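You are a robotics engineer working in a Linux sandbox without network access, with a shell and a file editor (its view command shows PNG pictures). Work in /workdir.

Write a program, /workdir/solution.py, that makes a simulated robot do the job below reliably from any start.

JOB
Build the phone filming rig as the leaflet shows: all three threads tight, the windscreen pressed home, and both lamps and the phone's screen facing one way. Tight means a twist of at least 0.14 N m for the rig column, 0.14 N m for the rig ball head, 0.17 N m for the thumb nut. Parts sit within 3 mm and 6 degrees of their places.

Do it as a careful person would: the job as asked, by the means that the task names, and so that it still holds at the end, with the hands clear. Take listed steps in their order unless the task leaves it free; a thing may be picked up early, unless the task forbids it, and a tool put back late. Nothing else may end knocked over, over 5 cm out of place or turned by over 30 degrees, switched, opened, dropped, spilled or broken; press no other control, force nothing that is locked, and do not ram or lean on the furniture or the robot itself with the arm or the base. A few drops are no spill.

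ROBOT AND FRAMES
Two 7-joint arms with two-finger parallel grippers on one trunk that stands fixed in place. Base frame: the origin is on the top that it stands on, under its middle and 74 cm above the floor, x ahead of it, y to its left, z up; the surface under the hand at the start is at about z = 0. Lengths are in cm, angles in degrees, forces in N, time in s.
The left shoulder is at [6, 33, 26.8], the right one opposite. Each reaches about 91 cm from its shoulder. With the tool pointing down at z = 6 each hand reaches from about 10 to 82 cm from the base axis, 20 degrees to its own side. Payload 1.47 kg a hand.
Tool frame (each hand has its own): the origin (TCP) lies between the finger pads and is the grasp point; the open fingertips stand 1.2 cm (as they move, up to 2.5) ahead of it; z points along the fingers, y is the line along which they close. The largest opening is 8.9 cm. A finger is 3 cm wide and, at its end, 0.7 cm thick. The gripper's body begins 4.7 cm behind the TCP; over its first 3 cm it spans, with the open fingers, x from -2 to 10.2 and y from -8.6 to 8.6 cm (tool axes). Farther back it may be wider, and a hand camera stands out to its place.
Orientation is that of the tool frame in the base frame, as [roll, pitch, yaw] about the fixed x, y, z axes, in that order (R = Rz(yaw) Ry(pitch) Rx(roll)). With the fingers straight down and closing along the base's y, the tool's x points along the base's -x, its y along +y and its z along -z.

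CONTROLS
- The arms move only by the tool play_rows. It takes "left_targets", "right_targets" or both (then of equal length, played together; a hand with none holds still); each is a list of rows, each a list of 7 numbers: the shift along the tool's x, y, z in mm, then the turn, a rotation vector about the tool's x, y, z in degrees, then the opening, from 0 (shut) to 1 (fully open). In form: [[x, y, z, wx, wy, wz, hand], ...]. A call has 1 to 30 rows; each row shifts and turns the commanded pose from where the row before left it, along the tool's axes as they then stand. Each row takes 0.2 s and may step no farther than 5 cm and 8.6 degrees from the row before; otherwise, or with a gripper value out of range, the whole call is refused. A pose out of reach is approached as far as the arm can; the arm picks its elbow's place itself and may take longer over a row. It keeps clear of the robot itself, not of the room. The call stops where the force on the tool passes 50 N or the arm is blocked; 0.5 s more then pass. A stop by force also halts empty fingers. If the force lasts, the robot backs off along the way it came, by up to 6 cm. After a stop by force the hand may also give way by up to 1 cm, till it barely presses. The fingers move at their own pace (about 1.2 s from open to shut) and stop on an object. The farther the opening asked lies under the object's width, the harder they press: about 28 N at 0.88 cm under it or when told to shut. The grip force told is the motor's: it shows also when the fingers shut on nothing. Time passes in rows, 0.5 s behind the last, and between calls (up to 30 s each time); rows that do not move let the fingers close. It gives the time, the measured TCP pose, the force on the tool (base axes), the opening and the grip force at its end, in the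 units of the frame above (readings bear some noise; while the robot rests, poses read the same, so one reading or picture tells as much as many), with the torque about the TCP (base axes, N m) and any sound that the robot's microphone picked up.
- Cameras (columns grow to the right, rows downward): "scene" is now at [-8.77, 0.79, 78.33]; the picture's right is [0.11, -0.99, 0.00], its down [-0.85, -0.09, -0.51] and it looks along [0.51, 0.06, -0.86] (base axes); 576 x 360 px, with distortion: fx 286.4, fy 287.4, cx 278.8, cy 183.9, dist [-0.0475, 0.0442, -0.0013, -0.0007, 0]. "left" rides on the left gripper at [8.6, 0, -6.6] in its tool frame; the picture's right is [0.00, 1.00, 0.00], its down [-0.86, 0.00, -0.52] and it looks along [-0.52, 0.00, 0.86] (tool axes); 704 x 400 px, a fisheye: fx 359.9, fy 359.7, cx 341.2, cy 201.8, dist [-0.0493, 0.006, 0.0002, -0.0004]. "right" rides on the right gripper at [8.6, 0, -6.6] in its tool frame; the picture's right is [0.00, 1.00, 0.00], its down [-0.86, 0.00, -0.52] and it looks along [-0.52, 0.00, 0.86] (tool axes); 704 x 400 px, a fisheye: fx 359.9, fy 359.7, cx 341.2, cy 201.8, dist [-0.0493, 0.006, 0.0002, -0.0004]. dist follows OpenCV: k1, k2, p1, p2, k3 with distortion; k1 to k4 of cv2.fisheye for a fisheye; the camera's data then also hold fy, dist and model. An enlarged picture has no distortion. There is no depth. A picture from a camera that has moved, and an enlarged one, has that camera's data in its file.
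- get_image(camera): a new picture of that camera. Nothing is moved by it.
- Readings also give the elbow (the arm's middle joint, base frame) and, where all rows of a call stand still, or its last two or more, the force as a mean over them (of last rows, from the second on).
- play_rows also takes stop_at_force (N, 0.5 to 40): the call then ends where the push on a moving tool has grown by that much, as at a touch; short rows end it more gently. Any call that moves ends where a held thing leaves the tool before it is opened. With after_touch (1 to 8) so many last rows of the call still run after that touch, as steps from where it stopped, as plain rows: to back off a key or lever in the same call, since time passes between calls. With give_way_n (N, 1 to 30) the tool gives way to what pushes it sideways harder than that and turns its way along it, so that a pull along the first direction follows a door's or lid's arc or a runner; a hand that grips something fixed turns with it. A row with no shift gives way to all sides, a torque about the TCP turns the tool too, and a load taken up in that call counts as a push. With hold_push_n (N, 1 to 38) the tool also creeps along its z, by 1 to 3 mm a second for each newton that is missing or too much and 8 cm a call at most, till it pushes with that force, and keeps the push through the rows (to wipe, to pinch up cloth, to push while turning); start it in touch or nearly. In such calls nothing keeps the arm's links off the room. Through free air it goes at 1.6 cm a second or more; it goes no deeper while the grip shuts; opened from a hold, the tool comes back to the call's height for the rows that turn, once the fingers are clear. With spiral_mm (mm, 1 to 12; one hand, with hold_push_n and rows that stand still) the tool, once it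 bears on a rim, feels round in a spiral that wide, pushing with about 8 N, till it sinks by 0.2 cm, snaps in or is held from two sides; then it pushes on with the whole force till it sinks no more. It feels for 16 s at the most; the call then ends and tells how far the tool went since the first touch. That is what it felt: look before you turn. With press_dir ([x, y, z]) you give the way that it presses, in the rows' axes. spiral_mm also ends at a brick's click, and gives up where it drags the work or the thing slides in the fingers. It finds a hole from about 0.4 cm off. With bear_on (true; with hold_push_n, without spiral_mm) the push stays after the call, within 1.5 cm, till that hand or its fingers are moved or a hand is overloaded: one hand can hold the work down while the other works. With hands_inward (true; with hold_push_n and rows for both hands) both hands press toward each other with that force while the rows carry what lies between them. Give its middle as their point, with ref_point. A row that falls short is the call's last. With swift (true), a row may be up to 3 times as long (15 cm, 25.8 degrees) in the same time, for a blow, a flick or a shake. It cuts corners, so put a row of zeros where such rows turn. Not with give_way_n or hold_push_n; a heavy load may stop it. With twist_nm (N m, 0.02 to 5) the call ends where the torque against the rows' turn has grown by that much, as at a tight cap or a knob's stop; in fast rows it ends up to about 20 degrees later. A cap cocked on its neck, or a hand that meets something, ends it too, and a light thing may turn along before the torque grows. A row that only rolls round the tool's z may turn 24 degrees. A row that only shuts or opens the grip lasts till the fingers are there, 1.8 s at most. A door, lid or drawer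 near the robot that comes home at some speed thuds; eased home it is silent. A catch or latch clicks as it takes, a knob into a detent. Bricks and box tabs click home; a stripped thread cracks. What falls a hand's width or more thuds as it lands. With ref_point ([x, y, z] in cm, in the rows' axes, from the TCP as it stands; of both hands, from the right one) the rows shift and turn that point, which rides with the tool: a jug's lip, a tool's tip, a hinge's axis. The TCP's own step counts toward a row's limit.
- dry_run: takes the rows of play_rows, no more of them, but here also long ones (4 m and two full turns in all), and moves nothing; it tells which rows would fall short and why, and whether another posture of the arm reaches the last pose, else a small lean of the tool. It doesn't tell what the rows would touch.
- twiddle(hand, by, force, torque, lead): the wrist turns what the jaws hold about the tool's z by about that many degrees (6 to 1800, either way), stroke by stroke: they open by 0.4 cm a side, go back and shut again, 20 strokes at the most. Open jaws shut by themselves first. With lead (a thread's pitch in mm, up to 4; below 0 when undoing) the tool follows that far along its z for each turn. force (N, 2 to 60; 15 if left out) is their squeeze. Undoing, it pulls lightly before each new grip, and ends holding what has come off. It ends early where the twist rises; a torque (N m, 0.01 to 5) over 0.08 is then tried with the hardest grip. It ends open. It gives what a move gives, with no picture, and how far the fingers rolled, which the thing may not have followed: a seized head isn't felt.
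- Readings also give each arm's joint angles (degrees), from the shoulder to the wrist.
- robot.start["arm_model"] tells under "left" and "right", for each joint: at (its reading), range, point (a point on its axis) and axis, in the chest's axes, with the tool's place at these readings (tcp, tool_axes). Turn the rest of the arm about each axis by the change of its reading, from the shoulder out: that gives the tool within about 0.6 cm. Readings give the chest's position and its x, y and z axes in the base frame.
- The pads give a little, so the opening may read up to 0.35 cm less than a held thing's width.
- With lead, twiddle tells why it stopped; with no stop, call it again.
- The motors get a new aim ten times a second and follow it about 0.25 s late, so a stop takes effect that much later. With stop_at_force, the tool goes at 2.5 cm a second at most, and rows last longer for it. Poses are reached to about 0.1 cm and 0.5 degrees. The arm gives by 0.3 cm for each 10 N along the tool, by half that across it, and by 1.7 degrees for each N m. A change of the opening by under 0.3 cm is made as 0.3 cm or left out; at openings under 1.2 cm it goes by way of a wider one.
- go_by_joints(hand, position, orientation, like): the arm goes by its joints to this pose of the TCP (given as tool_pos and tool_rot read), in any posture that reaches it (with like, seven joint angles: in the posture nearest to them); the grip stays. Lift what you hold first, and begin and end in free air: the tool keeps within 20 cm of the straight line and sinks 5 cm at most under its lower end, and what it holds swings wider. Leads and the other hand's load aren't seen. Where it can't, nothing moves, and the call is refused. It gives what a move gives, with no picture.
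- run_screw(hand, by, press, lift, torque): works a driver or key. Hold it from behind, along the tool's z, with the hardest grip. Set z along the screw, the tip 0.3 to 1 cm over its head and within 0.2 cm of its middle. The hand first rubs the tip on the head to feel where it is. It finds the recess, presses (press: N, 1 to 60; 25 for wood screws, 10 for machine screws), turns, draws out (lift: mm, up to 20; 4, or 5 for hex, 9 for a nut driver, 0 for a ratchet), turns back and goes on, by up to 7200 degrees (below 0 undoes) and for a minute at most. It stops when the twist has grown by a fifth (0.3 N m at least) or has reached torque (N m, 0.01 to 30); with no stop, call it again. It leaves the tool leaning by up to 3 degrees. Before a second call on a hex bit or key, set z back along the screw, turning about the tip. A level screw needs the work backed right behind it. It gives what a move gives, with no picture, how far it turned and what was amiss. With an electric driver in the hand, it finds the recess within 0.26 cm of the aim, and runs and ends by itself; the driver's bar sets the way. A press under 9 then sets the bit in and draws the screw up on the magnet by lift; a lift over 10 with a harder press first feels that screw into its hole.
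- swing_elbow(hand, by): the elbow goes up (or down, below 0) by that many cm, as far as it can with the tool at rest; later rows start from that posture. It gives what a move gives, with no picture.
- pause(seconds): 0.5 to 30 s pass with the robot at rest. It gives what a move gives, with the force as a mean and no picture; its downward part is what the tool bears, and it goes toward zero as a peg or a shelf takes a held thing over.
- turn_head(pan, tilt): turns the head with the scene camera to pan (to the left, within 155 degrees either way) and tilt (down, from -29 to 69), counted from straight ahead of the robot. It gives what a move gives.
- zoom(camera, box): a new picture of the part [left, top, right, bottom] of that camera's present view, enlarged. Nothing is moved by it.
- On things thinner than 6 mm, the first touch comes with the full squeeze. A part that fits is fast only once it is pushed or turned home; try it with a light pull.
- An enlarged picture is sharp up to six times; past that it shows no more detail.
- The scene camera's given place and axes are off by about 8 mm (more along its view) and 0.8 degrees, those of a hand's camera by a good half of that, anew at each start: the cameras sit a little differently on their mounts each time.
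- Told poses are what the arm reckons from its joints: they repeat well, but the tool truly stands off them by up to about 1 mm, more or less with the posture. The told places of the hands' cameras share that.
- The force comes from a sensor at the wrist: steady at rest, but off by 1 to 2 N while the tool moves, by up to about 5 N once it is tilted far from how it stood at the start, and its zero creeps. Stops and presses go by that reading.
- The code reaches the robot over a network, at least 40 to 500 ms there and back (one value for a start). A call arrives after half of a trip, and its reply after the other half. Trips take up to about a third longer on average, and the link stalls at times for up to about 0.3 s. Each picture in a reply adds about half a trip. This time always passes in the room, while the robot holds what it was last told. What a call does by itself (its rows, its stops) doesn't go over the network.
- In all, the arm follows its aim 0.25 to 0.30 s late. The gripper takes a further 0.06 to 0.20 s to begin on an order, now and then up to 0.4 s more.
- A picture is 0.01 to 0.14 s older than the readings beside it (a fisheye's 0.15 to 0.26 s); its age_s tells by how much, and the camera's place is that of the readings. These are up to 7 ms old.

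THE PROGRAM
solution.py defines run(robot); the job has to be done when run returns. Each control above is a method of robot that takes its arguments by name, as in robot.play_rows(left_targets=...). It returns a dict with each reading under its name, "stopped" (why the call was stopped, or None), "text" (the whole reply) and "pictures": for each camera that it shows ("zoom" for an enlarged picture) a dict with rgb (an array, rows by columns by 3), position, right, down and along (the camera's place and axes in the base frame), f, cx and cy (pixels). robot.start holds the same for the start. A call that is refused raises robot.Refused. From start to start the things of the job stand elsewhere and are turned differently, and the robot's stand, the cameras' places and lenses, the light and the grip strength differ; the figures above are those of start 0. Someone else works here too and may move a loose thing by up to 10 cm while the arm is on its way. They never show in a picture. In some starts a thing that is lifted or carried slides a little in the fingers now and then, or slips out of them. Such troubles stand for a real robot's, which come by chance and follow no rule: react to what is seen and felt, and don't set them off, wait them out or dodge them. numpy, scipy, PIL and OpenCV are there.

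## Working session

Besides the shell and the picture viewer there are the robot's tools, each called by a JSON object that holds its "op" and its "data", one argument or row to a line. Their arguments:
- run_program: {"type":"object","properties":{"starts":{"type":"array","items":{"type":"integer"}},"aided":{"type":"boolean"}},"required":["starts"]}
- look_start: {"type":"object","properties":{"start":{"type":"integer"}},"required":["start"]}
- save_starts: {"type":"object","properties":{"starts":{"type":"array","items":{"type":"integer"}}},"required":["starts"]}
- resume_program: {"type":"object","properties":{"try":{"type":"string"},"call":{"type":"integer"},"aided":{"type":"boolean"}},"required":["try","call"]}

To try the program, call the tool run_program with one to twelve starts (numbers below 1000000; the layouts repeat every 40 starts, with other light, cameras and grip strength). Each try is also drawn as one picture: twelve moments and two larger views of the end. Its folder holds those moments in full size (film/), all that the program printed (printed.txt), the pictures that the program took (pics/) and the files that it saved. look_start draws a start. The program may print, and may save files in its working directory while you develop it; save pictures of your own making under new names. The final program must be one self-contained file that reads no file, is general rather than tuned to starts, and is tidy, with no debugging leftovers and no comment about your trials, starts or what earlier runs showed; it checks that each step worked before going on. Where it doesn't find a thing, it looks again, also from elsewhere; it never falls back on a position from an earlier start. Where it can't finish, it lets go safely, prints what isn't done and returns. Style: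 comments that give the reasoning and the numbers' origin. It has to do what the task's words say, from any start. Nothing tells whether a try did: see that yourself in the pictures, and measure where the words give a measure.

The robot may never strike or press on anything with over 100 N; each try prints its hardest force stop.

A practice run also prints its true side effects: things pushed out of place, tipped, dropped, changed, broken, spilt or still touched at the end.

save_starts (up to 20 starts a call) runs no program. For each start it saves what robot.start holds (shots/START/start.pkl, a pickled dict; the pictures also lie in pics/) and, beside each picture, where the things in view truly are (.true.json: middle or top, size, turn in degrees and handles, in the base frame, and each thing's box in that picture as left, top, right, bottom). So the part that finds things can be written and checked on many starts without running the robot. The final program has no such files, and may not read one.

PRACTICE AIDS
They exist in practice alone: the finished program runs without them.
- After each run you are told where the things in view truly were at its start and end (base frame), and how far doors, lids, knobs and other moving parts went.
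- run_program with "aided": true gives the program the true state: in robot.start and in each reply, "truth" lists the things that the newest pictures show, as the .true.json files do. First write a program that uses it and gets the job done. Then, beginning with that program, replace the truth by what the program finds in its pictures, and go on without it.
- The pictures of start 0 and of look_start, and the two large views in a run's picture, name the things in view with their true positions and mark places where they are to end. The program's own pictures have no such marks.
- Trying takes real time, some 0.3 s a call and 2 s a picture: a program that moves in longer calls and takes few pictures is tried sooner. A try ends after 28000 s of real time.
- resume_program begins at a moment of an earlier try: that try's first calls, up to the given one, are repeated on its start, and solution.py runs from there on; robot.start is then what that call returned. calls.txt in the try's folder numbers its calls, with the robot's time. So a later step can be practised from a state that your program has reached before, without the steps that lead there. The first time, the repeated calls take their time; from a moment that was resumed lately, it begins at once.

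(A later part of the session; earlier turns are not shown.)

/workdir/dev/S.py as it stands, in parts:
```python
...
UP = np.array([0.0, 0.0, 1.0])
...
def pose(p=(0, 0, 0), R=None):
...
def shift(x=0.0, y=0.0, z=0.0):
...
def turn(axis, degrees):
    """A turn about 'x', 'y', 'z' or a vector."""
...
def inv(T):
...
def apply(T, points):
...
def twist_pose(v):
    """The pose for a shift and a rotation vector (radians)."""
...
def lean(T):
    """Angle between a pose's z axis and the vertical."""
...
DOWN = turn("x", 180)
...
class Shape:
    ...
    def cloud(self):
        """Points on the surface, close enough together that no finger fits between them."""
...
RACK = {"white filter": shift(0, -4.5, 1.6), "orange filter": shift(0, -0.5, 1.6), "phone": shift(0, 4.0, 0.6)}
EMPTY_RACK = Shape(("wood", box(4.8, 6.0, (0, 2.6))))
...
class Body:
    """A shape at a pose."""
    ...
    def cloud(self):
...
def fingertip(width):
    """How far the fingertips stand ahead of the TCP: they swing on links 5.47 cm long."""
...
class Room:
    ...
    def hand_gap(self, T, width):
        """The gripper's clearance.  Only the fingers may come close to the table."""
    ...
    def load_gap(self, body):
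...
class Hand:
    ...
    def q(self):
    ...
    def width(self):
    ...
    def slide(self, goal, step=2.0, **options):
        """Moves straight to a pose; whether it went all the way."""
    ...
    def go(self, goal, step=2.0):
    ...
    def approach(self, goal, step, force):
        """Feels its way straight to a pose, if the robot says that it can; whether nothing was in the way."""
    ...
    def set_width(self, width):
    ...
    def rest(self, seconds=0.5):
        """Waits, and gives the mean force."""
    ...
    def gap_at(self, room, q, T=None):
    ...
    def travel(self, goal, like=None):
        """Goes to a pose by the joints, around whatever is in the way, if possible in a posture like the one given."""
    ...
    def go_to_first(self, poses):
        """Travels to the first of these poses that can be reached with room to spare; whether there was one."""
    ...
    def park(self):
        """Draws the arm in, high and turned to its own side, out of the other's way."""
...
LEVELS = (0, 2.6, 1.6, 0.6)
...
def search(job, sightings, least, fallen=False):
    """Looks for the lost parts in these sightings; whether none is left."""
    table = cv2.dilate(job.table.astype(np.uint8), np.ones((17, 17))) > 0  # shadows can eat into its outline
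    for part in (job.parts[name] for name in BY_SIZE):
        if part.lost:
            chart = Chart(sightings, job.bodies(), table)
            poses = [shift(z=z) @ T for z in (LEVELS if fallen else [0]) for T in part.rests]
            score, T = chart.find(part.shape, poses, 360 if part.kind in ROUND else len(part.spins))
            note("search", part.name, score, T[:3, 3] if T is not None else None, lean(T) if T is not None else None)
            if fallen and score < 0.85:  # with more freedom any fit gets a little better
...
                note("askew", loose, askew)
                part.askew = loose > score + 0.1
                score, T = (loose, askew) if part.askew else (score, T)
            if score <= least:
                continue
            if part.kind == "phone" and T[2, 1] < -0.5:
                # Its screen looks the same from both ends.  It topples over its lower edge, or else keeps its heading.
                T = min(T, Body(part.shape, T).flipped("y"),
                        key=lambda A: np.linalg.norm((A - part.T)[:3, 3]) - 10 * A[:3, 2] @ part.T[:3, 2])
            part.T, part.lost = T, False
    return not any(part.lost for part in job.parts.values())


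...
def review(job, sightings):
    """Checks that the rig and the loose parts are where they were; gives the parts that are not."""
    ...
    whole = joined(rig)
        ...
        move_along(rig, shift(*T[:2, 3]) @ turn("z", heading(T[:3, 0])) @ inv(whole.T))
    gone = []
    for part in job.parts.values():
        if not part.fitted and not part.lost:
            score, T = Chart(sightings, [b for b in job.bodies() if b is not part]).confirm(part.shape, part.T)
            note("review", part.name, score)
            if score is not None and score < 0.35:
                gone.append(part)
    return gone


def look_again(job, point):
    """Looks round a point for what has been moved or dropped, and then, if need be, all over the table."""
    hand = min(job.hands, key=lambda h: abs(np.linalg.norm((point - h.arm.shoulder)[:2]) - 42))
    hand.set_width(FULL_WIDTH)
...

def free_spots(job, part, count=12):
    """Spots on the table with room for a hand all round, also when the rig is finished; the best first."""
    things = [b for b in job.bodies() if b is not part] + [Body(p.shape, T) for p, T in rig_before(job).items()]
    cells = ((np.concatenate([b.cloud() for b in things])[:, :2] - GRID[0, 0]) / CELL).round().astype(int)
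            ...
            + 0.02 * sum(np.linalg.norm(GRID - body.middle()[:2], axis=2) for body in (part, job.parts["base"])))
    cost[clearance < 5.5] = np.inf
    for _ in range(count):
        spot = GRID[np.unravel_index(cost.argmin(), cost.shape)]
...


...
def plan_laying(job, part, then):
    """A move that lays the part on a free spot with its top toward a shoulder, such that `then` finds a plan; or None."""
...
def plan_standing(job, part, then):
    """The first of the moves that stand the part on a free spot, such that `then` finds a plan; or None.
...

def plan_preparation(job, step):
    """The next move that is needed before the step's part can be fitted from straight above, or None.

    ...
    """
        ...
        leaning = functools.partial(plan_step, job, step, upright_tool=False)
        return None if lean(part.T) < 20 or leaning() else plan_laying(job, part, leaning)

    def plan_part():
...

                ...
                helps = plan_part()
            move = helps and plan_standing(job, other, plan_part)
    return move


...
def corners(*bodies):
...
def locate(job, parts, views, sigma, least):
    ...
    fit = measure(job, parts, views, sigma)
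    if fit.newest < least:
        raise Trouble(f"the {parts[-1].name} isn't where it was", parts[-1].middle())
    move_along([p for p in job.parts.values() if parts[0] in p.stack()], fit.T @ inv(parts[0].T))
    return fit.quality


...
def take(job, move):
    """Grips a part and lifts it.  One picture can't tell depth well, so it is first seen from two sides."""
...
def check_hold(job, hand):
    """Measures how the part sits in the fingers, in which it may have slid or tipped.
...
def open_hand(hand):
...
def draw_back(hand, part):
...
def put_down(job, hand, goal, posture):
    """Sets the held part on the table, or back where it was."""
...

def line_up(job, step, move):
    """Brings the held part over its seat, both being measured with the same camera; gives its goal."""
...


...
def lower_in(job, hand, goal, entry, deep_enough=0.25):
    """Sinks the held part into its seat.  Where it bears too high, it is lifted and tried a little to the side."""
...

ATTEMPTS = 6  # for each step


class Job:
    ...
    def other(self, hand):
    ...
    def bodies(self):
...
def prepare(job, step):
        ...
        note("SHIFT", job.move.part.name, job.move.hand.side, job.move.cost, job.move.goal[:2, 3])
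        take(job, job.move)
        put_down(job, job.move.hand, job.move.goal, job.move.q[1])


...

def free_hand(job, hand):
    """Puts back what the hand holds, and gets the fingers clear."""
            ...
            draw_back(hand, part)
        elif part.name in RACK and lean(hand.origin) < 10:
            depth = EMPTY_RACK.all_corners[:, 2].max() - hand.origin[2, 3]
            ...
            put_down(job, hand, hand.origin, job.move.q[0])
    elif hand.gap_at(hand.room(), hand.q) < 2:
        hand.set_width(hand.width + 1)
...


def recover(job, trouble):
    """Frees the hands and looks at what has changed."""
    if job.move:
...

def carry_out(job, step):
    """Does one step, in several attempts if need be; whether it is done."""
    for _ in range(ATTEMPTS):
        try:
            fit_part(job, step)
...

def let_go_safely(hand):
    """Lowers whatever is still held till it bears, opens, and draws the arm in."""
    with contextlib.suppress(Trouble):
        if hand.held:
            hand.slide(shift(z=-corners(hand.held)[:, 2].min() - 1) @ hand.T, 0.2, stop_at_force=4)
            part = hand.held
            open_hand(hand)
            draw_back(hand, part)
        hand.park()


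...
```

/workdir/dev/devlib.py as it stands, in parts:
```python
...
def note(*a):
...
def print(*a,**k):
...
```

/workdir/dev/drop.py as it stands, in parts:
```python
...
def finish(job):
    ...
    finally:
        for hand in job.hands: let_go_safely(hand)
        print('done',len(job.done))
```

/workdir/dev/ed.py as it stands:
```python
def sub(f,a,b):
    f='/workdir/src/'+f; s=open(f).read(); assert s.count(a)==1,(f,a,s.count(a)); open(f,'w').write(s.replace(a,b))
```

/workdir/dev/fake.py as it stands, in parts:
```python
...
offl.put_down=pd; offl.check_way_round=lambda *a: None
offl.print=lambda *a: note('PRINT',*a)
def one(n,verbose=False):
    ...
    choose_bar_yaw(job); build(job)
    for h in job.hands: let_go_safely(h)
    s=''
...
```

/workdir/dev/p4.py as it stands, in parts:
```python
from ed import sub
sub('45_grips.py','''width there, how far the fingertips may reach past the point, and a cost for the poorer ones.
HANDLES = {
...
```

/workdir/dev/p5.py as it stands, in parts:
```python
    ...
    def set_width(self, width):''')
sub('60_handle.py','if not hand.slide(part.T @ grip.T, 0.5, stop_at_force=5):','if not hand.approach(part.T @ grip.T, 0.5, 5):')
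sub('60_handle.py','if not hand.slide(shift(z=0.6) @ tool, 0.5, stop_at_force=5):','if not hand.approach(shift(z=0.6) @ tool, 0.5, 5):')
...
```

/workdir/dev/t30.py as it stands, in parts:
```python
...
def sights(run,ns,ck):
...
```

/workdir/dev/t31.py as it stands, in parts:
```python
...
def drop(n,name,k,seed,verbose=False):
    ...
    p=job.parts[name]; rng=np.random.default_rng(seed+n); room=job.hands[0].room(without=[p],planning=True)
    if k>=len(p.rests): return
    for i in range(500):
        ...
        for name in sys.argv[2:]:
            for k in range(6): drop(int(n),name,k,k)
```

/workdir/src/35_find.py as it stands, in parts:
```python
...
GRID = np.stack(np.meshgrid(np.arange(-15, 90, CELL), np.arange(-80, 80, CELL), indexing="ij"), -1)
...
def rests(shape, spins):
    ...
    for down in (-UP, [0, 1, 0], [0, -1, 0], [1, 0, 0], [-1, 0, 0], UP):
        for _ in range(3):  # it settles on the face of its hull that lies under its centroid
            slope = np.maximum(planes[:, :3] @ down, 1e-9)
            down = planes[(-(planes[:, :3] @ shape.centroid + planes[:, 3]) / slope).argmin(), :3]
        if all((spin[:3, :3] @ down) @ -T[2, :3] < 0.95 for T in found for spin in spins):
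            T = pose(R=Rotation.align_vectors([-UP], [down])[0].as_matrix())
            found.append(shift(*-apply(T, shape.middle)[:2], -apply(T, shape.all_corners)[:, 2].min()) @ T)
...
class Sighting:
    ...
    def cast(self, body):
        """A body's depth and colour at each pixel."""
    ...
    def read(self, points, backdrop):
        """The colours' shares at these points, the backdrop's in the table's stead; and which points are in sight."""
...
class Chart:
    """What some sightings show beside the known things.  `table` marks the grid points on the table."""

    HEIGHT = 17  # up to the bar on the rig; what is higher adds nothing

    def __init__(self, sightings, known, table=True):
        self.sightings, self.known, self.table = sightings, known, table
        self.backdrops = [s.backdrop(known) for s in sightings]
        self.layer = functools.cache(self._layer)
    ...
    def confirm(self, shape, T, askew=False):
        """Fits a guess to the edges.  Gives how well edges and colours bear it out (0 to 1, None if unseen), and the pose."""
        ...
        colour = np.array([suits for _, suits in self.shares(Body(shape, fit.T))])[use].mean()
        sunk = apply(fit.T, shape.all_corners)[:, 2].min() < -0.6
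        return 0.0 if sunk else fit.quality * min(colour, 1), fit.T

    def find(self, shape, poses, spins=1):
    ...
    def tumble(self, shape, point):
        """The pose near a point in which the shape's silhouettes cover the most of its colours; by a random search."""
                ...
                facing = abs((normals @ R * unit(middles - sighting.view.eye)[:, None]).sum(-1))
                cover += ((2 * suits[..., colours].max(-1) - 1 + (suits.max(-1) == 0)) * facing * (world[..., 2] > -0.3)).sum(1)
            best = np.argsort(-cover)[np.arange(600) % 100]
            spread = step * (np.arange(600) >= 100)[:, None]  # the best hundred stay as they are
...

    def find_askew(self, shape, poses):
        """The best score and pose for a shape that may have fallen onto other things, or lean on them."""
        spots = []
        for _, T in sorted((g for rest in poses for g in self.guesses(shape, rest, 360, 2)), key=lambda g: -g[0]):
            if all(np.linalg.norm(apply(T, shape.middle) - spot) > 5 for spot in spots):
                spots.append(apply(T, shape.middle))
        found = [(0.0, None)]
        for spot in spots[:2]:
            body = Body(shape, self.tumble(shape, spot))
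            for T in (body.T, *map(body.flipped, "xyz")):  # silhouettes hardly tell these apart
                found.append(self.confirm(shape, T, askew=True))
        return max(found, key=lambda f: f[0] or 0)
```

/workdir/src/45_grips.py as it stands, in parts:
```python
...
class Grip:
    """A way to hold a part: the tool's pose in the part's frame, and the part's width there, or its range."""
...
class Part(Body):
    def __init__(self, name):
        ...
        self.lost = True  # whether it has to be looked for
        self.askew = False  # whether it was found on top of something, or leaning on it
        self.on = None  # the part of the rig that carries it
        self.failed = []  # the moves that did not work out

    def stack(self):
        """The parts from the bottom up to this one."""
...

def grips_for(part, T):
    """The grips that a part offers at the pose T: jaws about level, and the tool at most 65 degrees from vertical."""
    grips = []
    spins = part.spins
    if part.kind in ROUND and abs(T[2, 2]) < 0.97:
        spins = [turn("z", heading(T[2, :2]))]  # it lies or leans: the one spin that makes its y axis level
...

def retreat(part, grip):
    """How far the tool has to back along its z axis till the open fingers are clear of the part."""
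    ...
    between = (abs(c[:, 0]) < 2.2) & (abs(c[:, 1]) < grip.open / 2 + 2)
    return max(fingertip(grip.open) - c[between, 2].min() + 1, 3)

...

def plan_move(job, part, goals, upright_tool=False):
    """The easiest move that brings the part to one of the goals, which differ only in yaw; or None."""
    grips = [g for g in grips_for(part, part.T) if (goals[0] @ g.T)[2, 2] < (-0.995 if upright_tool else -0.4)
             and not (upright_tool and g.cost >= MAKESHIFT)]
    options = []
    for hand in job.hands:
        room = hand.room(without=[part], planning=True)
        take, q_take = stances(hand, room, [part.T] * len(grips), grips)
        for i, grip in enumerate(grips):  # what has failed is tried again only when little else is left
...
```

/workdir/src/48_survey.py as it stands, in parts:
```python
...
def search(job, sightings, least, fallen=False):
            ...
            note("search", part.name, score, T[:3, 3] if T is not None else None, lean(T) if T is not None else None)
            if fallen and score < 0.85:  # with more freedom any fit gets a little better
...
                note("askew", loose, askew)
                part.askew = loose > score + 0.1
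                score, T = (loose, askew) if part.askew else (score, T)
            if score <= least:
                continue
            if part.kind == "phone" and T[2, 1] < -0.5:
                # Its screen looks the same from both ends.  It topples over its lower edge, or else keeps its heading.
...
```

```bash
cd /workdir; cp -r src dev/src_bak4; cd dev; cat > p1.py <<'E'
from ed import sub
s=open('/workdir/src/35_find.py').read()
s=s[:s.index('    def find_askew')]+'''    def find_askew(self, shape, poses):
        """The best score and pose for a shape that may lean on other things: the best fits are shaken and fitted anew."""
        guesses = sorted((g for rest in poses for g in self.guesses(shape, rest, 360, 3)), key=lambda g: -g[0])
        body = Body(shape, self.tumble(shape, apply(guesses[0][1], shape.middle)))
        tries = [T for _, T in guesses[:20]] + [body.T, *map(body.flipped, "xyz")]  # silhouettes hardly tell these apart
        rng, found, middle = np.random.default_rng(0), [], pose(shape.middle)
        for shake in (1, 0.6, 0.3, 0):
            found = sorted(found + [self.confirm(shape, T, askew=True) for T in tries], key=lambda f: -(f[0] or 0))
            tries = [T @ middle @ twist_pose(rng.normal(0, shake * np.repeat([0.5, 0.2], 3))) @ inv(middle)
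                     for _, T in found[:4] for _ in range(6)]
        return found[0][0] or 0.0, found[0][1]
'''
open('/workdir/src/35_find.py','w').write(s)
sub('35_find.py','''    """What some sightings show beside the known things.  `table` marks the grid points on the table."""
''','''    """What some sightings show beside the known things.

    `table` marks the grid points on the table.  `mistaken` are poses that a closer look has not borne out.
    """
''')
sub('35_find.py','''known, table=True):
        self.sightings, self.known, self.table = sightings, known, table
''','''known, table=True, mistaken=()):
        self.sightings, self.known, self.table, self.mistaken = sightings, known, table, mistaken
''')
sub('35_find.py','''        sunk = apply(fit.T, shape.all_corners)[:, 2].min() < -0.6
        return 0.0 if sunk else fit.quality * min(colour, 1), fit.T
''','''        if apply(fit.T, shape.all_corners)[:, 2].min() < -0.6:  # sunk into the table
            return 0.0, fit.T
        doubts = sum(np.linalg.norm(apply(fit.T - T, shape.middle)) < 1 and fit.T[:, 2] @ T[:, 2] > 0.95 for T in self.mistaken)
        return fit.quality * min(colour, 1) * 0.8 ** doubts, fit.T
''')
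sub('35_find.py','''                cover += ((2 * suits[..., colours].max(-1) - 1 + (suits.max(-1) == 0)) * facing * (world[..., 2] > -0.3)).sum(1)
''','''                gain = 2 * suits[..., colours].max(-1) * (1 - 0.6 * suits[..., 0]) - 1 + (suits.max(-1) == 0)
                cover += (gain * facing * (world[..., 2] > -0.3)).sum(1)
''')
sub('45_grips.py','''        self.failed = []  # the moves that did not work out
''','''        self.failed = []  # the moves that did not work out
        self.mistaken = []  # the poses at which a close look did not find it
''')
sub('48_survey.py','''            chart = Chart(sightings, job.bodies(), table)
''','''            chart = Chart(sightings, job.bodies(), table, part.mistaken)
''')
sub('48_survey.py','''    gone = []
    for part in job.parts.values():
        if not part.fitted and not part.lost:
            score, T = Chart(sightings, [b for b in job.bodies() if b is not part]).confirm(part.shape, part.T)
            note("review", part.name, score)
            if score is not None and score < 0.35:
                gone.append(part)
    return gone
''','''    gone = []
    for part in job.parts.values():
        if part.fitted or part.lost:
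            continue
        if any(T is part.T for T in part.mistaken):
            gone.append(part)
        elif part.name not in RACK:  # seen from above, these are too thin to be sure of
            score, T = Chart(sightings, [b for b in job.bodies() if b is not part]).confirm(part.shape, part.T)
            note("review", part.name, score)
            if score is not None and score < 0.35:
                gone.append(part)
    return gone
''')
sub('60_handle.py','''    if fit.newest < least:
        raise''','''    if fit.newest < least:
        parts[-1].mistaken.append(parts[-1].T)
        raise''')
# drag
sub('45_grips.py','''def retreat(part, grip):''','''def presses_on(part):
    """Where the shut fingers can press on the middle of a part's top, as grips of no width."""
    over = apply(part.T, part.shape.centroid) + 10 * UP
    (depth,), _ = part.shape.cast(apply(inv(part.T), over), -part.T[None, 2, :3])
    tools = [shift(*(over - depth * UP)) @ turn("z", yaw) @ DOWN @ turn("y", tilt) @ shift(1.5 * np.sign(tilt), 0, -fingertip(0))
             for yaw in range(0, 360, 30) for tilt in (0, -30, 30, -45, 45, -60, 60) if np.isfinite(depth)]
    return [Grip(inv(part.T) @ tool, 0, 0) for tool in tools]


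def retreat(part, grip):''')
sub('45_grips.py','''def plan_move(job, part, goals, upright_tool=False):
    """The easiest move that brings the part to one of the goals, which differ only in yaw; or None."""
    grips = [g for g in grips_for(part, part.T) if (goals[0] @ g.T)[2, 2] < (-0.995 if upright_tool else -0.4)
''','''def plan_move(job, part, goals, upright_tool=False, offer=grips_for):
    """The easiest move that brings the part to one of the goals, which differ only in yaw; or None."""
    grips = [g for g in offer(part) if (goals[0] @ g.T)[2, 2] < (-0.995 if upright_tool else -0.4)
''')
sub('45_grips.py','''def grips_for(part, T):
    """The grips that a part offers at the pose T: jaws about level, and the tool at most 65 degrees from vertical."""
    grips = []
    spins = part.spins
''','''def grips_for(part):
    """The grips that a part offers as it lies: jaws about level, and the tool at most 65 degrees from vertical."""
    grips, spins, T = [], part.spins, part.T
''')
sub('45_grips.py','''c[between, 2].min() + 1, 3)''','''c[between, 2].min(initial=9) + 1, 3)''')
sub('50_plan.py','''def free_spots(job, part, count=12):
    """Spots on the table with room for a hand all round, also when the rig is finished; the best first."""
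''','''def spot_costs(job, part):
    """For each point of the grid: how poor a spot it is for the part, and the room there once the rig is finished."""
''')
sub('50_plan.py','''    cost[clearance < 5.5] = np.inf
''','''    return cost, clearance


def free_spots(job, part, count=12):
    """Spots on the table with room for a hand all round; the best first."""
    cost, clearance = spot_costs(job, part)
    cost[clearance < 5.5] = np.inf
''')
sub('50_plan.py','''def plan_preparation(job, step):''','''def plan_drag(job, part):
    """For a low part that no grip gets at: a move that drags it toward the open with the fingertips on it, or None."""
    if np.ptp(part.cloud()[:, 2]) > 4.5:
        return None
    cost, clearance = spot_costs(job, part)
    way = GRID - part.middle()[:2]
    length = np.linalg.norm(way, axis=2)
    cost = np.where((length > 4) & (length < 16) & (clearance > 3), cost + 0.05 * length, np.inf)
    room = job.hands[0].room(without=[part], planning=True)
    tightest = min(room.load_gap(part), 0.5) - 0.2
    for _ in range(16):
        if not np.isfinite(cost.min()):
            break
        best = way[np.unravel_index(cost.argmin(), cost.shape)]
        cost[np.linalg.norm(way - best, axis=2) < 4] = np.inf
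        poses = [shift(*best * share) @ part.T for share in np.linspace(0, 1, 12)]
        if all(room.load_gap(Body(part.shape, T)) > tightest for T in poses):
            presses = [g for g in presses_on(part) if all(room.hand_gap(T @ g.T, 0) > 0.5 for T in poses[::2])]
            move = plan_move(job, part, poses[-1:], offer=lambda _: presses)
            if move:
                return move
    return None


def plan_preparation(job, step):''')
sub('50_plan.py','''or leaning() else plan_laying(job, part, leaning)
''','''or leaning() else plan_laying(job, part, leaning) or plan_drag(job, part)
''')
sub('50_plan.py','''            move = helps and plan_standing(job, other, plan_part)
    return move
''','''            move = helps and plan_standing(job, other, plan_part)
    return move or plan_drag(job, part)
''')
sub('60_handle.py','''def line_up(job, step, move):''','''def set_aside(job, hand):
    """Lowers the held part, just as it hangs, on any free spot that the hand can reach.  It may topple there."""
    part = hand.held
    lowered = shift(*-part.middle()[:2], 4 - corners(part)[:, 2].min()) @ hand.T
    hand.go_to_first([spot @ turn("z", a) @ lowered for spot in free_spots(job, part) for a in range(0, 360, 60)] + [hand.T])
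    hand.slide(shift(z=-corners(part)[:, 2].min() - 1) @ hand.T, 0.15, stop_at_force=4)
    open_hand(hand)
    draw_back(hand, part)
    part.mistaken.append(part.T)


def drag(job, move):
    """Presses on a part with the shut fingers and draws it along.  Rubber holds better than the table does."""
    part, hand = move.part, move.hand
    job.other(hand).park()
    hand.set_width(0)
    tool = shift(z=0.7) @ part.T @ move.grip.T
    hand.travel(tool @ shift(z=-3), move.q[0])
    if hand.approach(tool, 0.5, 5) and not hand.slide(shift(z=-1.4) @ tool, 0.04, stop_at_force=3):
        before = hand.T
        hand.go(shift(z=-0.1) @ hand.T)  # some 4 N more, by the arm's give
        note("drag", hand.rest(), (hand.T - tool)[2, 3] + 0.7)
        hand.slide(shift(*(move.goal - part.T)[:2, 3]) @ hand.T, 0.5, stop_at_force=12)
        note("dragged", hand.rest(), (hand.T - before)[:3, 3])
        part.T = shift(*(hand.T - before)[:2, 3]) @ part.T
        hand.go(shift(z=0.8) @ hand.T)
    hand.go(hand.T @ shift(z=-4), 1.0)
    part.mistaken.append(part.T)
    look_again(job, part.middle())


def line_up(job, step, move):''')
sub('70_job.py','''        take(job, job.move)
        put_down(job, job.move.hand, job.move.goal, job.move.q[1])
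''','''        if job.move.grip.width:
            take(job, job.move)
            put_down(job, job.move.hand, job.move.goal, job.move.q[1])
        else:
            drag(job, job.move)
''')
sub('70_job.py','''def free_hand(job, hand):''','''def put_back(job, hand):
    part = hand.held
    if part.name in RACK and lean(hand.origin) < 10:
        depth = EMPTY_RACK.all_corners[:, 2].max() - hand.origin[2, 3]
        hand.travel(shift(z=depth + 2) @ hand.origin @ inv(hand.hold))
        check_hold(job, hand)
        lower_in(job, hand, hand.origin, depth)
        open_hand(hand)
        part.T = hand.origin
        draw_back(hand, part)
    else:
        put_down(job, hand, hand.origin, job.move.q[0])


def free_hand(job, hand, first_try):''')
s=open('/workdir/src/70_job.py').read()
a=s.index('        elif part.name in RACK and lean(hand.origin) < 10:'); b=s.index('    elif hand.gap_at(hand.room()')
s=s[:a]+'''        elif first_try:
            put_back(job, hand)
        else:
            set_aside(job, hand)
            look_again(job, part.middle())
'''+s[b:]
open('/workdir/src/70_job.py','w').write(s)
sub('70_job.py','''    for _ in range(3):
        try:
            for hand in job.hands:
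                free_hand(job, hand)
''','''    for attempt in range(3):
        try:
            for hand in job.hands:
                free_hand(job, hand, attempt == 0)
''')
sub('70_job.py','''    for _ in range(ATTEMPTS):
        try:''','''    troubles = collections.Counter()
    while troubles.total() < ATTEMPTS and max(troubles.values(), default=0) < SAME_TROUBLE:
        try:''')
sub('70_job.py','''            recover(job, trouble)
            # A''','''            troubles[str(trouble)] += 1
            recover(job, trouble)
            # A''')
sub('70_job.py','''ATTEMPTS = 6  # for each step
''','''# A step is given up after so many attempts, or when one and the same thing has gone wrong so often.
ATTEMPTS, SAME_TROUBLE = 14, 4
''')
sub('70_job.py','''def let_go_safely(hand):
    """Lowers whatever is still held till it bears, opens, and draws the arm in."""
    with contextlib.suppress(Trouble):
        if hand.held:
            hand.slide(shift(z=-corners(hand.held)[:, 2].min() - 1) @ hand.T, 0.2, stop_at_force=4)
            part = hand.held
            open_hand(hand)
            draw_back(hand, part)
        hand.park()
''','''def let_go_safely(job):
    """Sets down whatever is still held, and draws the arms in."""
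    for hand in job.hands:
        with contextlib.suppress(Trouble):
            if hand.held:
                set_aside(job, hand)
            hand.park()
''')
sub('70_job.py','''    for hand in job.hands:
        let_go_safely(hand)
    left''','''    let_go_safely(job)
    left''')
E
python3 p1.py; cd ..; sed -i 's/for h in job.hands: let_go_safely(h)/let_go_safely(job)/' dev/fake.py; sed -i 's/for hand in job.hands: let_go_safely(hand)/let_go_safely(job)/' dev/drop.py; grep -n "grips_for" src/* dev/*.py | grep -v "S.py\|p1.py"; python3 --version; cat > dev/t33.py <<'E'
from t30 import *
for run,ns,ck,name in (('027_start205',(317,320,323),'bar','lamp 1'),('027_start212',(601,604,607),'bar','bar'),('026_start44',(829,832,835),'phone','phone'),('024_start62',(894,897,900),'orangefilter','orange filter')):
    ns=[int(f[-8:-4]) for f in sorted(glob.glob(f'/workdir/runs/{run}/p*.pkl')) if int(f[-8:-4])<=ns[-1]][-3:]
    job,S=sights(run,ns,f'/workdir/runs/{run}/ck_{ck}.pkl'); p=job.parts[name]; t=time.time()
    print(search(job,S,.6,True),p.middle().round(1),p.T[2,:3].round(2),round(time.time()-t))
    p.lost=True; ch=Chart(S,job.bodies(),job.table); t=time.time(); s,T=ch.find_askew(p.shape,[shift(z=z)@T for z in LEVELS for T in p.rests]); print('   ',s,apply(T,p.shape.middle).round(1),T[2,:3].round(2),round(time.time()-t))
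E
export OMP_NUM_THREADS=1 OPENBLAS_NUM_THREADS=1; python3 dev/t33.py | cut -c1-150
```

```text
src/45_grips.py:72:def grips_for(part):
src/45_grips.py:150:def plan_move(job, part, goals, upright_tool=False, offer=grips_for):
dev/p4.py:14:sub('45_grips.py','''    grips = [g for g in grips_for(part, part.T) if (goals[0] @ g.T)[2, 2] < (-0.995 if upright_tool else -0.4)]
dev/p4.py:15:''','''    grips = [g for g in grips_for(part, part.T) if (goals[0] @ g.T)[2, 2] < (-0.995 if upright_tool else -0.4)
dev/t22.py:10:        grips=grips_for(part,part.T); res=[]
dev/t26.py:7:    grips=grips_for(part,part.T); Ts=[part.T@g.T for g in grips]
Python 3.13.15
[265 0] search lamp 1 0.58 [40.48 -5.68 1.9 ] 91.11
[265 0] askew 0.68 [[ 0.87 -0.13 0.47 40.45] [-0.44 0.21 0.87 -5.77] [-0.21 -0.97 0.12 1.65] [ 0. 0. 0. 1. ]]
True [42.  -2.9  2.2] [-0.21 -0.97  0.12] 13
    0.6818826478716657 [42.  -2.9  2.2] [-0.21 -0.97  0.12] 7
[329 0] search bar 0.83 [29.82 38.55 -0.07] 0.08
[329 0] askew 0.86 [[ 0.01 -0.99 -0.15 30.01] [ 1. 0.01 0. 38.54] [-0. -0.15 0.99 0.09] [ 0. 0. 0. 1. ]]
True [29.8 38.6  1.1] [-0. -0.  1.] 9
    0.8642197144696534 [29.8 38.5  1.3] [-0.   -0.15  0.99] 9
[807 0] search phone 0.86 [ 45.25 -27.75 2.63] 0.03
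True [ 45.3 -27.8  10. ] [-0.  0.  1.] 1
    0.8647989622348614 [ 45.2 -27.8  10.1] [-0. -0.  1.] 5
[872 0] search orange filter 0.99 [ 42.72 -26.64 2.82] 90.07
True [ 45.9 -26.9   2.8] [ 0. -1. -0.] 1
    1.0 [ 46.  -27.    2.8] [-0.37 -0.92 -0.1 ] 4
```

```bash
cd /workdir/dev; cat > p1.py <<'E'
from ed import sub
sub('48_survey.py','''            if fallen and score < 0.85:  # with more freedom any fit gets a little better
                loose, askew = chart.find_askew(part.shape, poses)
                note("askew", loose, askew)
                part.askew = loose > score + 0.1
                score, T = (loose, askew) if part.askew else (score, T)
            if score <= least:
                continue
''','''            part.askew = fallen and (score < 0.75 or apply(T, part.shape.all_corners)[:, 2].min() > 0.35)
            if fallen and score < 0.85:
                loose, askew = chart.find_askew(part.shape, poses)
                note("askew", loose, apply(askew, part.shape.middle), askew[2, :3])
                if loose > score + 0.08:  # with more freedom any fit gets a little better
                    score, T, part.askew = loose, askew, True
            if score <= least:
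                continue
''')
sub('45_grips.py','''whether it was found on top of something, or leaning on it''','''whether it may lie on top of something, or lean on it''')
E
python3 p1.py; cd ..; python3 - <<'E'
s=open('/workdir/dev/fake.py').read()
s=s.replace("offl.print=lambda","""def dr(job,move):
    hand=move.hand; job.other(hand).park(); hand.set_width(0); tool=shift(z=.7)@move.part.T@move.grip.T; hand.travel(tool@shift(z=-3),move.q[0]); hand.go(tool); hand.go(shift(z=.7)@move.goal@move.grip.T); move.part.T=move.goal; hand.go(hand.T@shift(z=-4)); note('PRINT','drag',lean(hand.T@DOWN))
offl.drag=dr
offl.print=lambda""")
open('/workdir/dev/fake.py','w').write(s)
E
export OMP_NUM_THREADS=1 OPENBLAS_NUM_THREADS=1; sed -i 's/for k in range(6): drop(int(n),name,k,k)/for k in range(6): drop(int(n),name,k,k+int(os.environ.get("SEED",0)))/; s/    if k>=len(p.rests): return/    if name in RACK: k=1+k%(len(p.rests)-1)\n    if k>=len(p.rests): return/; s/,np.degrees(m.q\[1\]).round() if m else .., *flush/,flush/' dev/t31.py; (timeout 560 python3 dev/t31.py 15,0,2 "white filter" > /tmp/a.txt 2>&1 &); timeout 560 python3 dev/t31.py 15,0,2 phone > /tmp/b.txt 2>&1; cat /tmp/a.txt /tmp/b.txt | cut -c1-200
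```

```text
15 white filter up [ 0. -1.  0.] [ 26. -63.] OK 2s  whif:R5.2
15 white filter up [ 0. -1.  0.] [ 45. -49.] FAIL 6s  {white filter: no hand can bring the white filter to its plac}
15 white filter up [ 0. -1.  0.] [ 19. -47.] OK 4s  >whif:R14.9 whif:R5.2
15 white filter up [ 0. -1.  0.] [ 28. -42.] OK 2s  whif:R6.1
15 white filter up [ 0. -1.  0.] [ 26. -59.] OK 2s  whif:R6.1
15 white filter up [ 0. -1.  0.] [ 28. -64.] OK 2s  whif:R7.7
0 white filter up [ 0. -1.  0.] [ 28. -37.] OK 2s  whif:L6.4
0 white filter up [ 0. -1.  0.] [ 29. -20.] OK 13s  >whif:L10.4 whif:L5.9
0 white filter up [ 0. -1.  0.] [ 17. -16.] OK 2s  whif:L8.2
0 white filter up [ 0. -1.  0.] [ 20. -30.] OK 8s  >whif:L10.2 whif:L6.1
0 white filter up [ 0. -1.  0.] [ 32. -33.] FAIL 2s  {white filter: no hand can bring the white filter to its plac}
15 phone up [ 0. -1.  0.] [ 58. -61.] OK 5s  >pho:R10.0 pho:R5.9
15 phone up [0. 1. 0.] [ 52. -39.] OK 1s  pho:R4.9
15 phone up [ 0. -1.  0.] [ 51. -50.] OK 1s  pho:R6.8
15 phone up [0. 1. 0.] [ 41. -52.] OK 4s  >pho:R12.2 pho:R6.0
15 phone up [ 0. -1.  0.] [ 54. -60.] OK 1s  pho:R5.3
15 phone up [0. 1. 0.] [ 20. -54.] OK 1s  pho:R6.0
0 phone up [ 0. -1.  0.] [ 53. -15.] OK 3s  >pho:R0.7 {drag 0.00} pho:R5.2
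0 phone up [0. 1. 0.] [ 50. -19.] OK 7s  >pho:L9.7 pho:L5.4
0 phone up [ 0. -1.  0.] [ 21. -15.] OK 4s  pho:R6.2
0 phone up [0. 1. 0.] [ 52. -23.] FAIL 2s  {phone: no hand can bring the phone to its place.}
0 phone up [ 0. -1.  0.] [ 55. -35.] OK 1s  pho:R5.4
0 phone up [0. 1. 0.] [ 50. -26.] FAIL 2s  {phone: no hand can bring the phone to its place.}
2 phone up [ 0. -1.  0.] [ 16. -25.] OK 3s  pho:R7.7
2 phone up [0. 1. 0.] [ 65. -45.] OK 3s  pho:R5.8
2 phone up [ 0. -1.  0.] [ 50. -45.] OK 1s  pho:R5.3
2 phone up [0. 1. 0.] [ 45. -36.] OK 1s  pho:R5.0
2 phone up [ 0. -1.  0.] [ 53. -22.] OK 2s  pho:R6.3
2 phone up [0. 1. 0.] [ 53. -46.] FAIL 1s  {phone: no hand can bring the phone to its place.}
```

```bash
cd /workdir && wc -l src/* && cat /tmp/a.txt | tail -20; ps aux | grep python | head; cat dev/t31.py
```

```text
    92 src/00_head.py
   100 src/10_shape.py
    61 src/15_parts.py
   248 src/20_fit.py
   470 src/30_arm.py
   250 src/35_find.py
    34 src/40_calib.py
   177 src/45_grips.py
   174 src/48_survey.py
   196 src/50_plan.py
   212 src/60_handle.py
   213 src/65_mount.py
   169 src/70_job.py
  2396 total
15 white filter up [ 0. -1.  0.] [ 26. -63.] OK 2s  whif:R5.2
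15 white filter up [ 0. -1.  0.] [ 45. -49.] FAIL 6s  {white filter: no hand can bring the white filter to its plac}
15 white filter up [ 0. -1.  0.] [ 19. -47.] OK 4s  >whif:R14.9 whif:R5.2
15 white filter up [ 0. -1.  0.] [ 28. -42.] OK 2s  whif:R6.1
15 white filter up [ 0. -1.  0.] [ 26. -59.] OK 2s  whif:R6.1
15 white filter up [ 0. -1.  0.] [ 28. -64.] OK 2s  whif:R7.7
0 white filter up [ 0. -1.  0.] [ 28. -37.] OK 2s  whif:L6.4
0 white filter up [ 0. -1.  0.] [ 29. -20.] OK 13s  >whif:L10.4 whif:L5.9
0 white filter up [ 0. -1.  0.] [ 17. -16.] OK 2s  whif:L8.2
0 white filter up [ 0. -1.  0.] [ 20. -30.] OK 8s  >whif:L10.2 whif:L6.1
0 white filter up [ 0. -1.  0.] [ 32. -33.] FAIL 2s  {white filter: no hand can bring the white filter to its plac}
0 white filter up [ 0. -1.  0.] [ 31. -35.] OK 1s  whif:R6.6
2 white filter up [ 0. -1.  0.] [ 26. -30.] OK 1s  whif:R7.5
2 white filter up [ 0. -1.  0.] [ 15. -40.] OK 1s  whif:R8.1
2 white filter up [ 0. -1.  0.] [ 27. -43.] FAIL 2s  {white filter: no hand can bring the white filter to its plac}
2 white filter up [ 0. -1.  0.] [ 26. -45.] OK 1s  whif:R6.0
2 white filter up [ 0. -1.  0.] [ 42. -24.] OK 25s  whif:R9.4
2 white filter up [ 0. -1.  0.] [ 23. -44.] OK 7s  >whif:R11.1 whif:R6.1
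agent     7266  0.0  0.0   4320  2636 ?        S    22:21   0:00 grep python
"""t31.py layout part... : fake drops in each rest pose"""
from fake import *
def drop(n,name,k,seed,verbose=False):
    DEV['quiet']=not verbose; DEV['n']=0; LOG.clear(); r=Kin(n); job=r.job=truth_job(n,r); t=time.time()
    for h in job.hands: r.q[h.side]=PARKED.copy()
    job.readings=r.sync()
    for h in job.hands: h.T=h.told()
    choose_bar_yaw(job); step=[s for s in STEPS if s.part==name][0]
    for s in STEPS[:STEPS.index(step)]:
        p=job.parts[s.part]; p.T=place_of(job,s); p.on=job.parts[s.on]; job.done.append(s.part)
        if s.part=='nut': fb(job,None)
    p=job.parts[name]; rng=np.random.default_rng(seed+n); room=job.hands[0].room(without=[p],planning=True)
    if name in RACK: k=1+k%(len(p.rests)-1)
    if k>=len(p.rests): return
    for i in range(500):
        T=shift(*(p.T[:2,3]+rng.normal(0,7,2)))@turn('z',rng.uniform(0,360))@p.rests[k]
        if room.load_gap(Body(p.shape,T))>.3 and job.table[tuple(((T[:2,3]-GRID[0,0])/CELL).astype(int))]: break
    p.T=T; ok=carry_out(job,step); s=''
    for l in LOG:
        w=l.split('] ',1)[1].split()
        if w[0] in('FIT','SHIFT'):
            i=[x in('left','right') for x in w].index(True); s+=' %s%s:%s%.1f'%('>' if w[0]=='SHIFT' else '',''.join(x[:3] for x in w[1:i])[:4],w[i][0].upper(),float(w[i+1]))
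        elif w[0] in('PRINT','SHORT','REFUSED'):
            m=' {'+' '.join(w[1:]).replace('Fitting the ','').replace('there is ','')[:60]+'}'
            if not s.endswith(m): s+=m
    m=job.move
    offl._print(n,name,'up',p.rests[k][2,:3].round(1),T[:2,3].round(),'OK' if ok else 'FAIL','%.0fs'%(time.time()-t),s,flush=True)
def ffs(hand,grip): pass
offl.feel_for_support=ffs; offl.ATTEMPTS=1
if __name__=='__main__':
    for n in sys.argv[1].split(','):
        for name in sys.argv[2:]:
            for k in range(6): drop(int(n),name,k,k+int(os.environ.get("SEED",0)))
```

```bash
cd /workdir && cat src/50_plan.py
```

```text
# ---------------------------------------------------------------- the order of work

# The leaflet's steps: a part, the part that takes it, its seat there, and how far above that seat
# the two first meet.  Seen from the front, the white lamp and the phone are on the left.
Step = collections.namedtuple("Step", "part on seat entry")
STEPS = (
    Step("column", "base", shift(z=2.0), 0.76),
    Step("ball head", "column", shift(z=6.0), 0.76),
    Step("bar", "ball head", shift(z=6.15), 1.75),
    Step("nut", "ball head", shift(z=7.35), 0.59),
    *[Step(name, "bar", shift(x, 0, 1.2), 1.2) for name, x in zip(("lamp 1", "cradle", "microphone", "lamp 2"), PEGS)],
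    Step("windscreen", "microphone", shift(z=4.5), 3.1),
    Step("white filter", "lamp 1", shift(0, -1.2, 2.0), 4.7),
    Step("phone", "cradle", shift(z=2.2), 4.8),
    Step("orange filter", "lamp 2", shift(0, -1.2, 2.0), 4.7),
)
# Leaning fingers that hold a filter by its edges meet the lamp early, and it slides the last bit by itself.
LAST_SLIDE = 1.8


def place_of(job, step):
    """Where a step's part belongs.  The bar may point any way, and sets the way for the rest."""
    T = job.parts[step.on].T @ step.seat
    return shift(*T[:3, 3]) @ turn("z", job.bar_yaw) if step.part == "bar" else T


@contextlib.contextmanager
def imagined(poses):
    """Lets a plan be made as if some parts were at these poses."""
    real = {part: part.T for part in poses}
    try:
        for part, T in poses.items():
            part.T = T
        yield
    finally:
        for part, T in real.items():
            part.T = T


def rig_before(job, last=None):
    """The poses that the parts still to be fitted before a step will have by then."""
    poses = {}
    for step in itertools.takewhile(lambda s: s is not last, STEPS):
        if not job.parts[step.part].fitted:
            with imagined(poses):
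                place = place_of(job, step)
            poses[job.parts[step.part]] = place
    return poses


def plan_step(job, step, upright_tool=True):
    """The move that will fit a step's part when its turn has come, or None."""
    part = job.parts[step.part]
    with imagined(rig_before(job, step)):
        place = upright(place_of(job, step))
        if part.kind == "filter" and lean(part.T) > 20:
            place = shift(z=LAST_SLIDE) @ place
        return plan_move(job, part, [place @ spin for spin in part.spins], upright_tool)


def choose_bar_yaw(job):
    """The rig is to face as the leaflet does, unless the hands could then not bring the rack's things to it."""
    lamps = [job.parts[name] for name in ("lamp 1", "lamp 2")]
    for swing in (0, 25, -25, 50, -50, 90, 0):
        job.bar_yaw = heading(job.fixed[0].T[:3, 0]) + swing
        if all(plan_step(job, step) for step in STEPS if step.part in RACK):
            break
    if not any(lamp.lost for lamp in lamps):  # each lamp goes to the nearer end
        lamps[0].T, lamps[1].T = sorted((lamp.T for lamp in lamps), key=lambda T: T[:, 3] @ turn("z", job.bar_yaw)[:, 0])


def spot_costs(job, part):
    """For each point of the grid: how poor a spot it is for the part, and the room there once the rig is finished."""
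    things = [b for b in job.bodies() if b is not part] + [Body(p.shape, T) for p, T in rig_before(job).items()]
    cells = ((np.concatenate([b.cloud() for b in things])[:, :2] - GRID[0, 0]) / CELL).round().astype(int)
    free = job.table.astype(np.uint8)
    free[tuple(cells[((cells >= 0) & (cells < free.shape)).all(1)].T)] = 0
    clearance = cv2.distanceTransform(free, cv2.DIST_L2, 5) * CELL
    # An arm works best from 30 to 55 cm off its shoulder, and 12 cm of room suit any grip.
    reach = np.min([abs(np.linalg.norm(GRID - hand.arm.shoulder[:2], axis=2) - 42) for hand in job.hands], 0)
    cost = (0.3 * np.maximum(12 - clearance, 0) + 0.15 * np.maximum(reach - 12, 0) + 0.15 * np.maximum(20 - GRID[..., 0], 0)
            + 0.02 * sum(np.linalg.norm(GRID - body.middle()[:2], axis=2) for body in (part, job.parts["base"])))
    return cost, clearance


def free_spots(job, part, count=12):
    """Spots on the table with room for a hand all round; the best first."""
    cost, clearance = spot_costs(job, part)
    cost[clearance < 5.5] = np.inf
    for _ in range(count):
        spot = GRID[np.unravel_index(cost.argmin(), cost.shape)]
        if np.isfinite(cost.min()):
            yield shift(*spot)
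        cost[np.linalg.norm(GRID - spot, axis=2) < 9] = np.inf


def plan_shift(job, part, attitudes, then, good):
    """A move that sets the part on a free spot, such that `then` finds a plan afterwards; or None.

    `attitudes` gives the poses to choose from at a spot.  The move's cost takes in that of the
    plan after it, and the search ends early if it is as low as `good`.
    """
    room, found = job.hands[0].room(without=[part], planning=True), []
    for spot in free_spots(job, part):
        goals = [T for T in attitudes(spot) if room.load_gap(Body(part.shape, T)) > 2]
        move = plan_move(job, part, goals) if goals else None
        if move:
            with imagined({part: move.goal}):
                after = then()
            if after:
                move.cost += after.cost + 0.2 * len(found)
                found.append(move)
                if move.cost < good or len(found) == 3:
                    break
    return min(found, key=lambda m: m.cost, default=None)


def plan_laying(job, part, then):
    """A move that lays the part on a free spot with its top toward a shoulder, such that `then` finds a plan; or None."""
    spins = [turn("z", a) for a in range(0, 360, 3)] if part.kind in ROUND and lean(part.T) < 160 else part.spins
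    rest = max((T @ spin for T in part.rests if abs(T[2, 2]) < 0.7 for spin in spins), key=lambda T: T[2, :3] @ part.T[2, :3])
    rest = turn("z", -heading(rest[:3, 2])) @ shift(*-apply(rest, part.shape.middle)[:2]) @ rest

    def lying(spot):
        return [spot @ turn("z", heading(hand.arm.shoulder - spot[:3, 3]) + a) @ rest
                for hand in job.hands for a in (0, 30, -30)]

    return plan_shift(job, part, lying, then, 4)


def plan_standing(job, part, then):
    """The first of the moves that stand the part on a free spot, such that `then` finds a plan; or None.

    A lying part is stood up with a tool that leans 45 degrees one way and then the other.  That is
    easy only if its top points at the shoulder, so it may first have to be laid down that way round.
    """
    def stand():
        return plan_shift(job, part, lambda spot: [spot @ turn("z", a) for a in range(0, 360, 30)], then, 3.5)

    direct = stand()
    if lean(part.T) < 45 or direct and direct.cost < 4:
        return direct
    laid = plan_laying(job, part, stand)
    return laid if laid and (not direct or laid.cost + 1 < direct.cost) else direct


def plan_drag(job, part):
    """For a low part that no grip gets at: a move that drags it toward the open with the fingertips on it, or None."""
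    if np.ptp(part.cloud()[:, 2]) > 4.5:
        return None
    cost, clearance = spot_costs(job, part)
    way = GRID - part.middle()[:2]
    length = np.linalg.norm(way, axis=2)
    cost = np.where((length > 4) & (length < 16) & (clearance > 3), cost + 0.05 * length, np.inf)
    room = job.hands[0].room(without=[part], planning=True)
    tightest = min(room.load_gap(part), 0.5) - 0.2
    for _ in range(16):
        if not np.isfinite(cost.min()):
            break
        best = way[np.unravel_index(cost.argmin(), cost.shape)]
        cost[np.linalg.norm(way - best, axis=2) < 4] = np.inf
        poses = [shift(*best * share) @ part.T for share in np.linspace(0, 1, 12)]
        if all(room.load_gap(Body(part.shape, T)) > tightest for T in poses):
            presses = [g for g in presses_on(part) if all(room.hand_gap(T @ g.T, 0) > 0.5 for T in poses[::2])]
            move = plan_move(job, part, poses[-1:], offer=lambda _: presses)
            if move:
                return move
    return None


def plan_preparation(job, step):
    """The next move that is needed before the step's part can be fitted from straight above, or None.

    A part that lies, or that the rig will overhang, is stood on a free spot.  If a neighbour leaves
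    no room for the fingers, that one is moved first.  A flat part can't stand, and goes in with a leaning tool.
    """
    part = job.parts[step.part]
    if part.lost or plan_step(job, step):
        return None
    if part.name in RACK:
        leaning = functools.partial(plan_step, job, step, upright_tool=False)
        return None if lean(part.T) < 20 or leaning() else plan_laying(job, part, leaning) or plan_drag(job, part)

    def plan_part():
        return plan_step(job, step) or plan_standing(job, part, lambda: plan_step(job, step))

    move = plan_part()
    loose = [p for p in job.parts.values() if not (p.fitted or p.lost or p is part or p.name in RACK)]
    for other in sorted(loose, key=lambda p: np.linalg.norm(p.middle() - part.middle()))[:3]:
        if not move:
            with imagined({other: shift(z=-100)}):
                helps = plan_part()
            move = helps and plan_standing(job, other, plan_part)
    return move or plan_drag(job, part)
```

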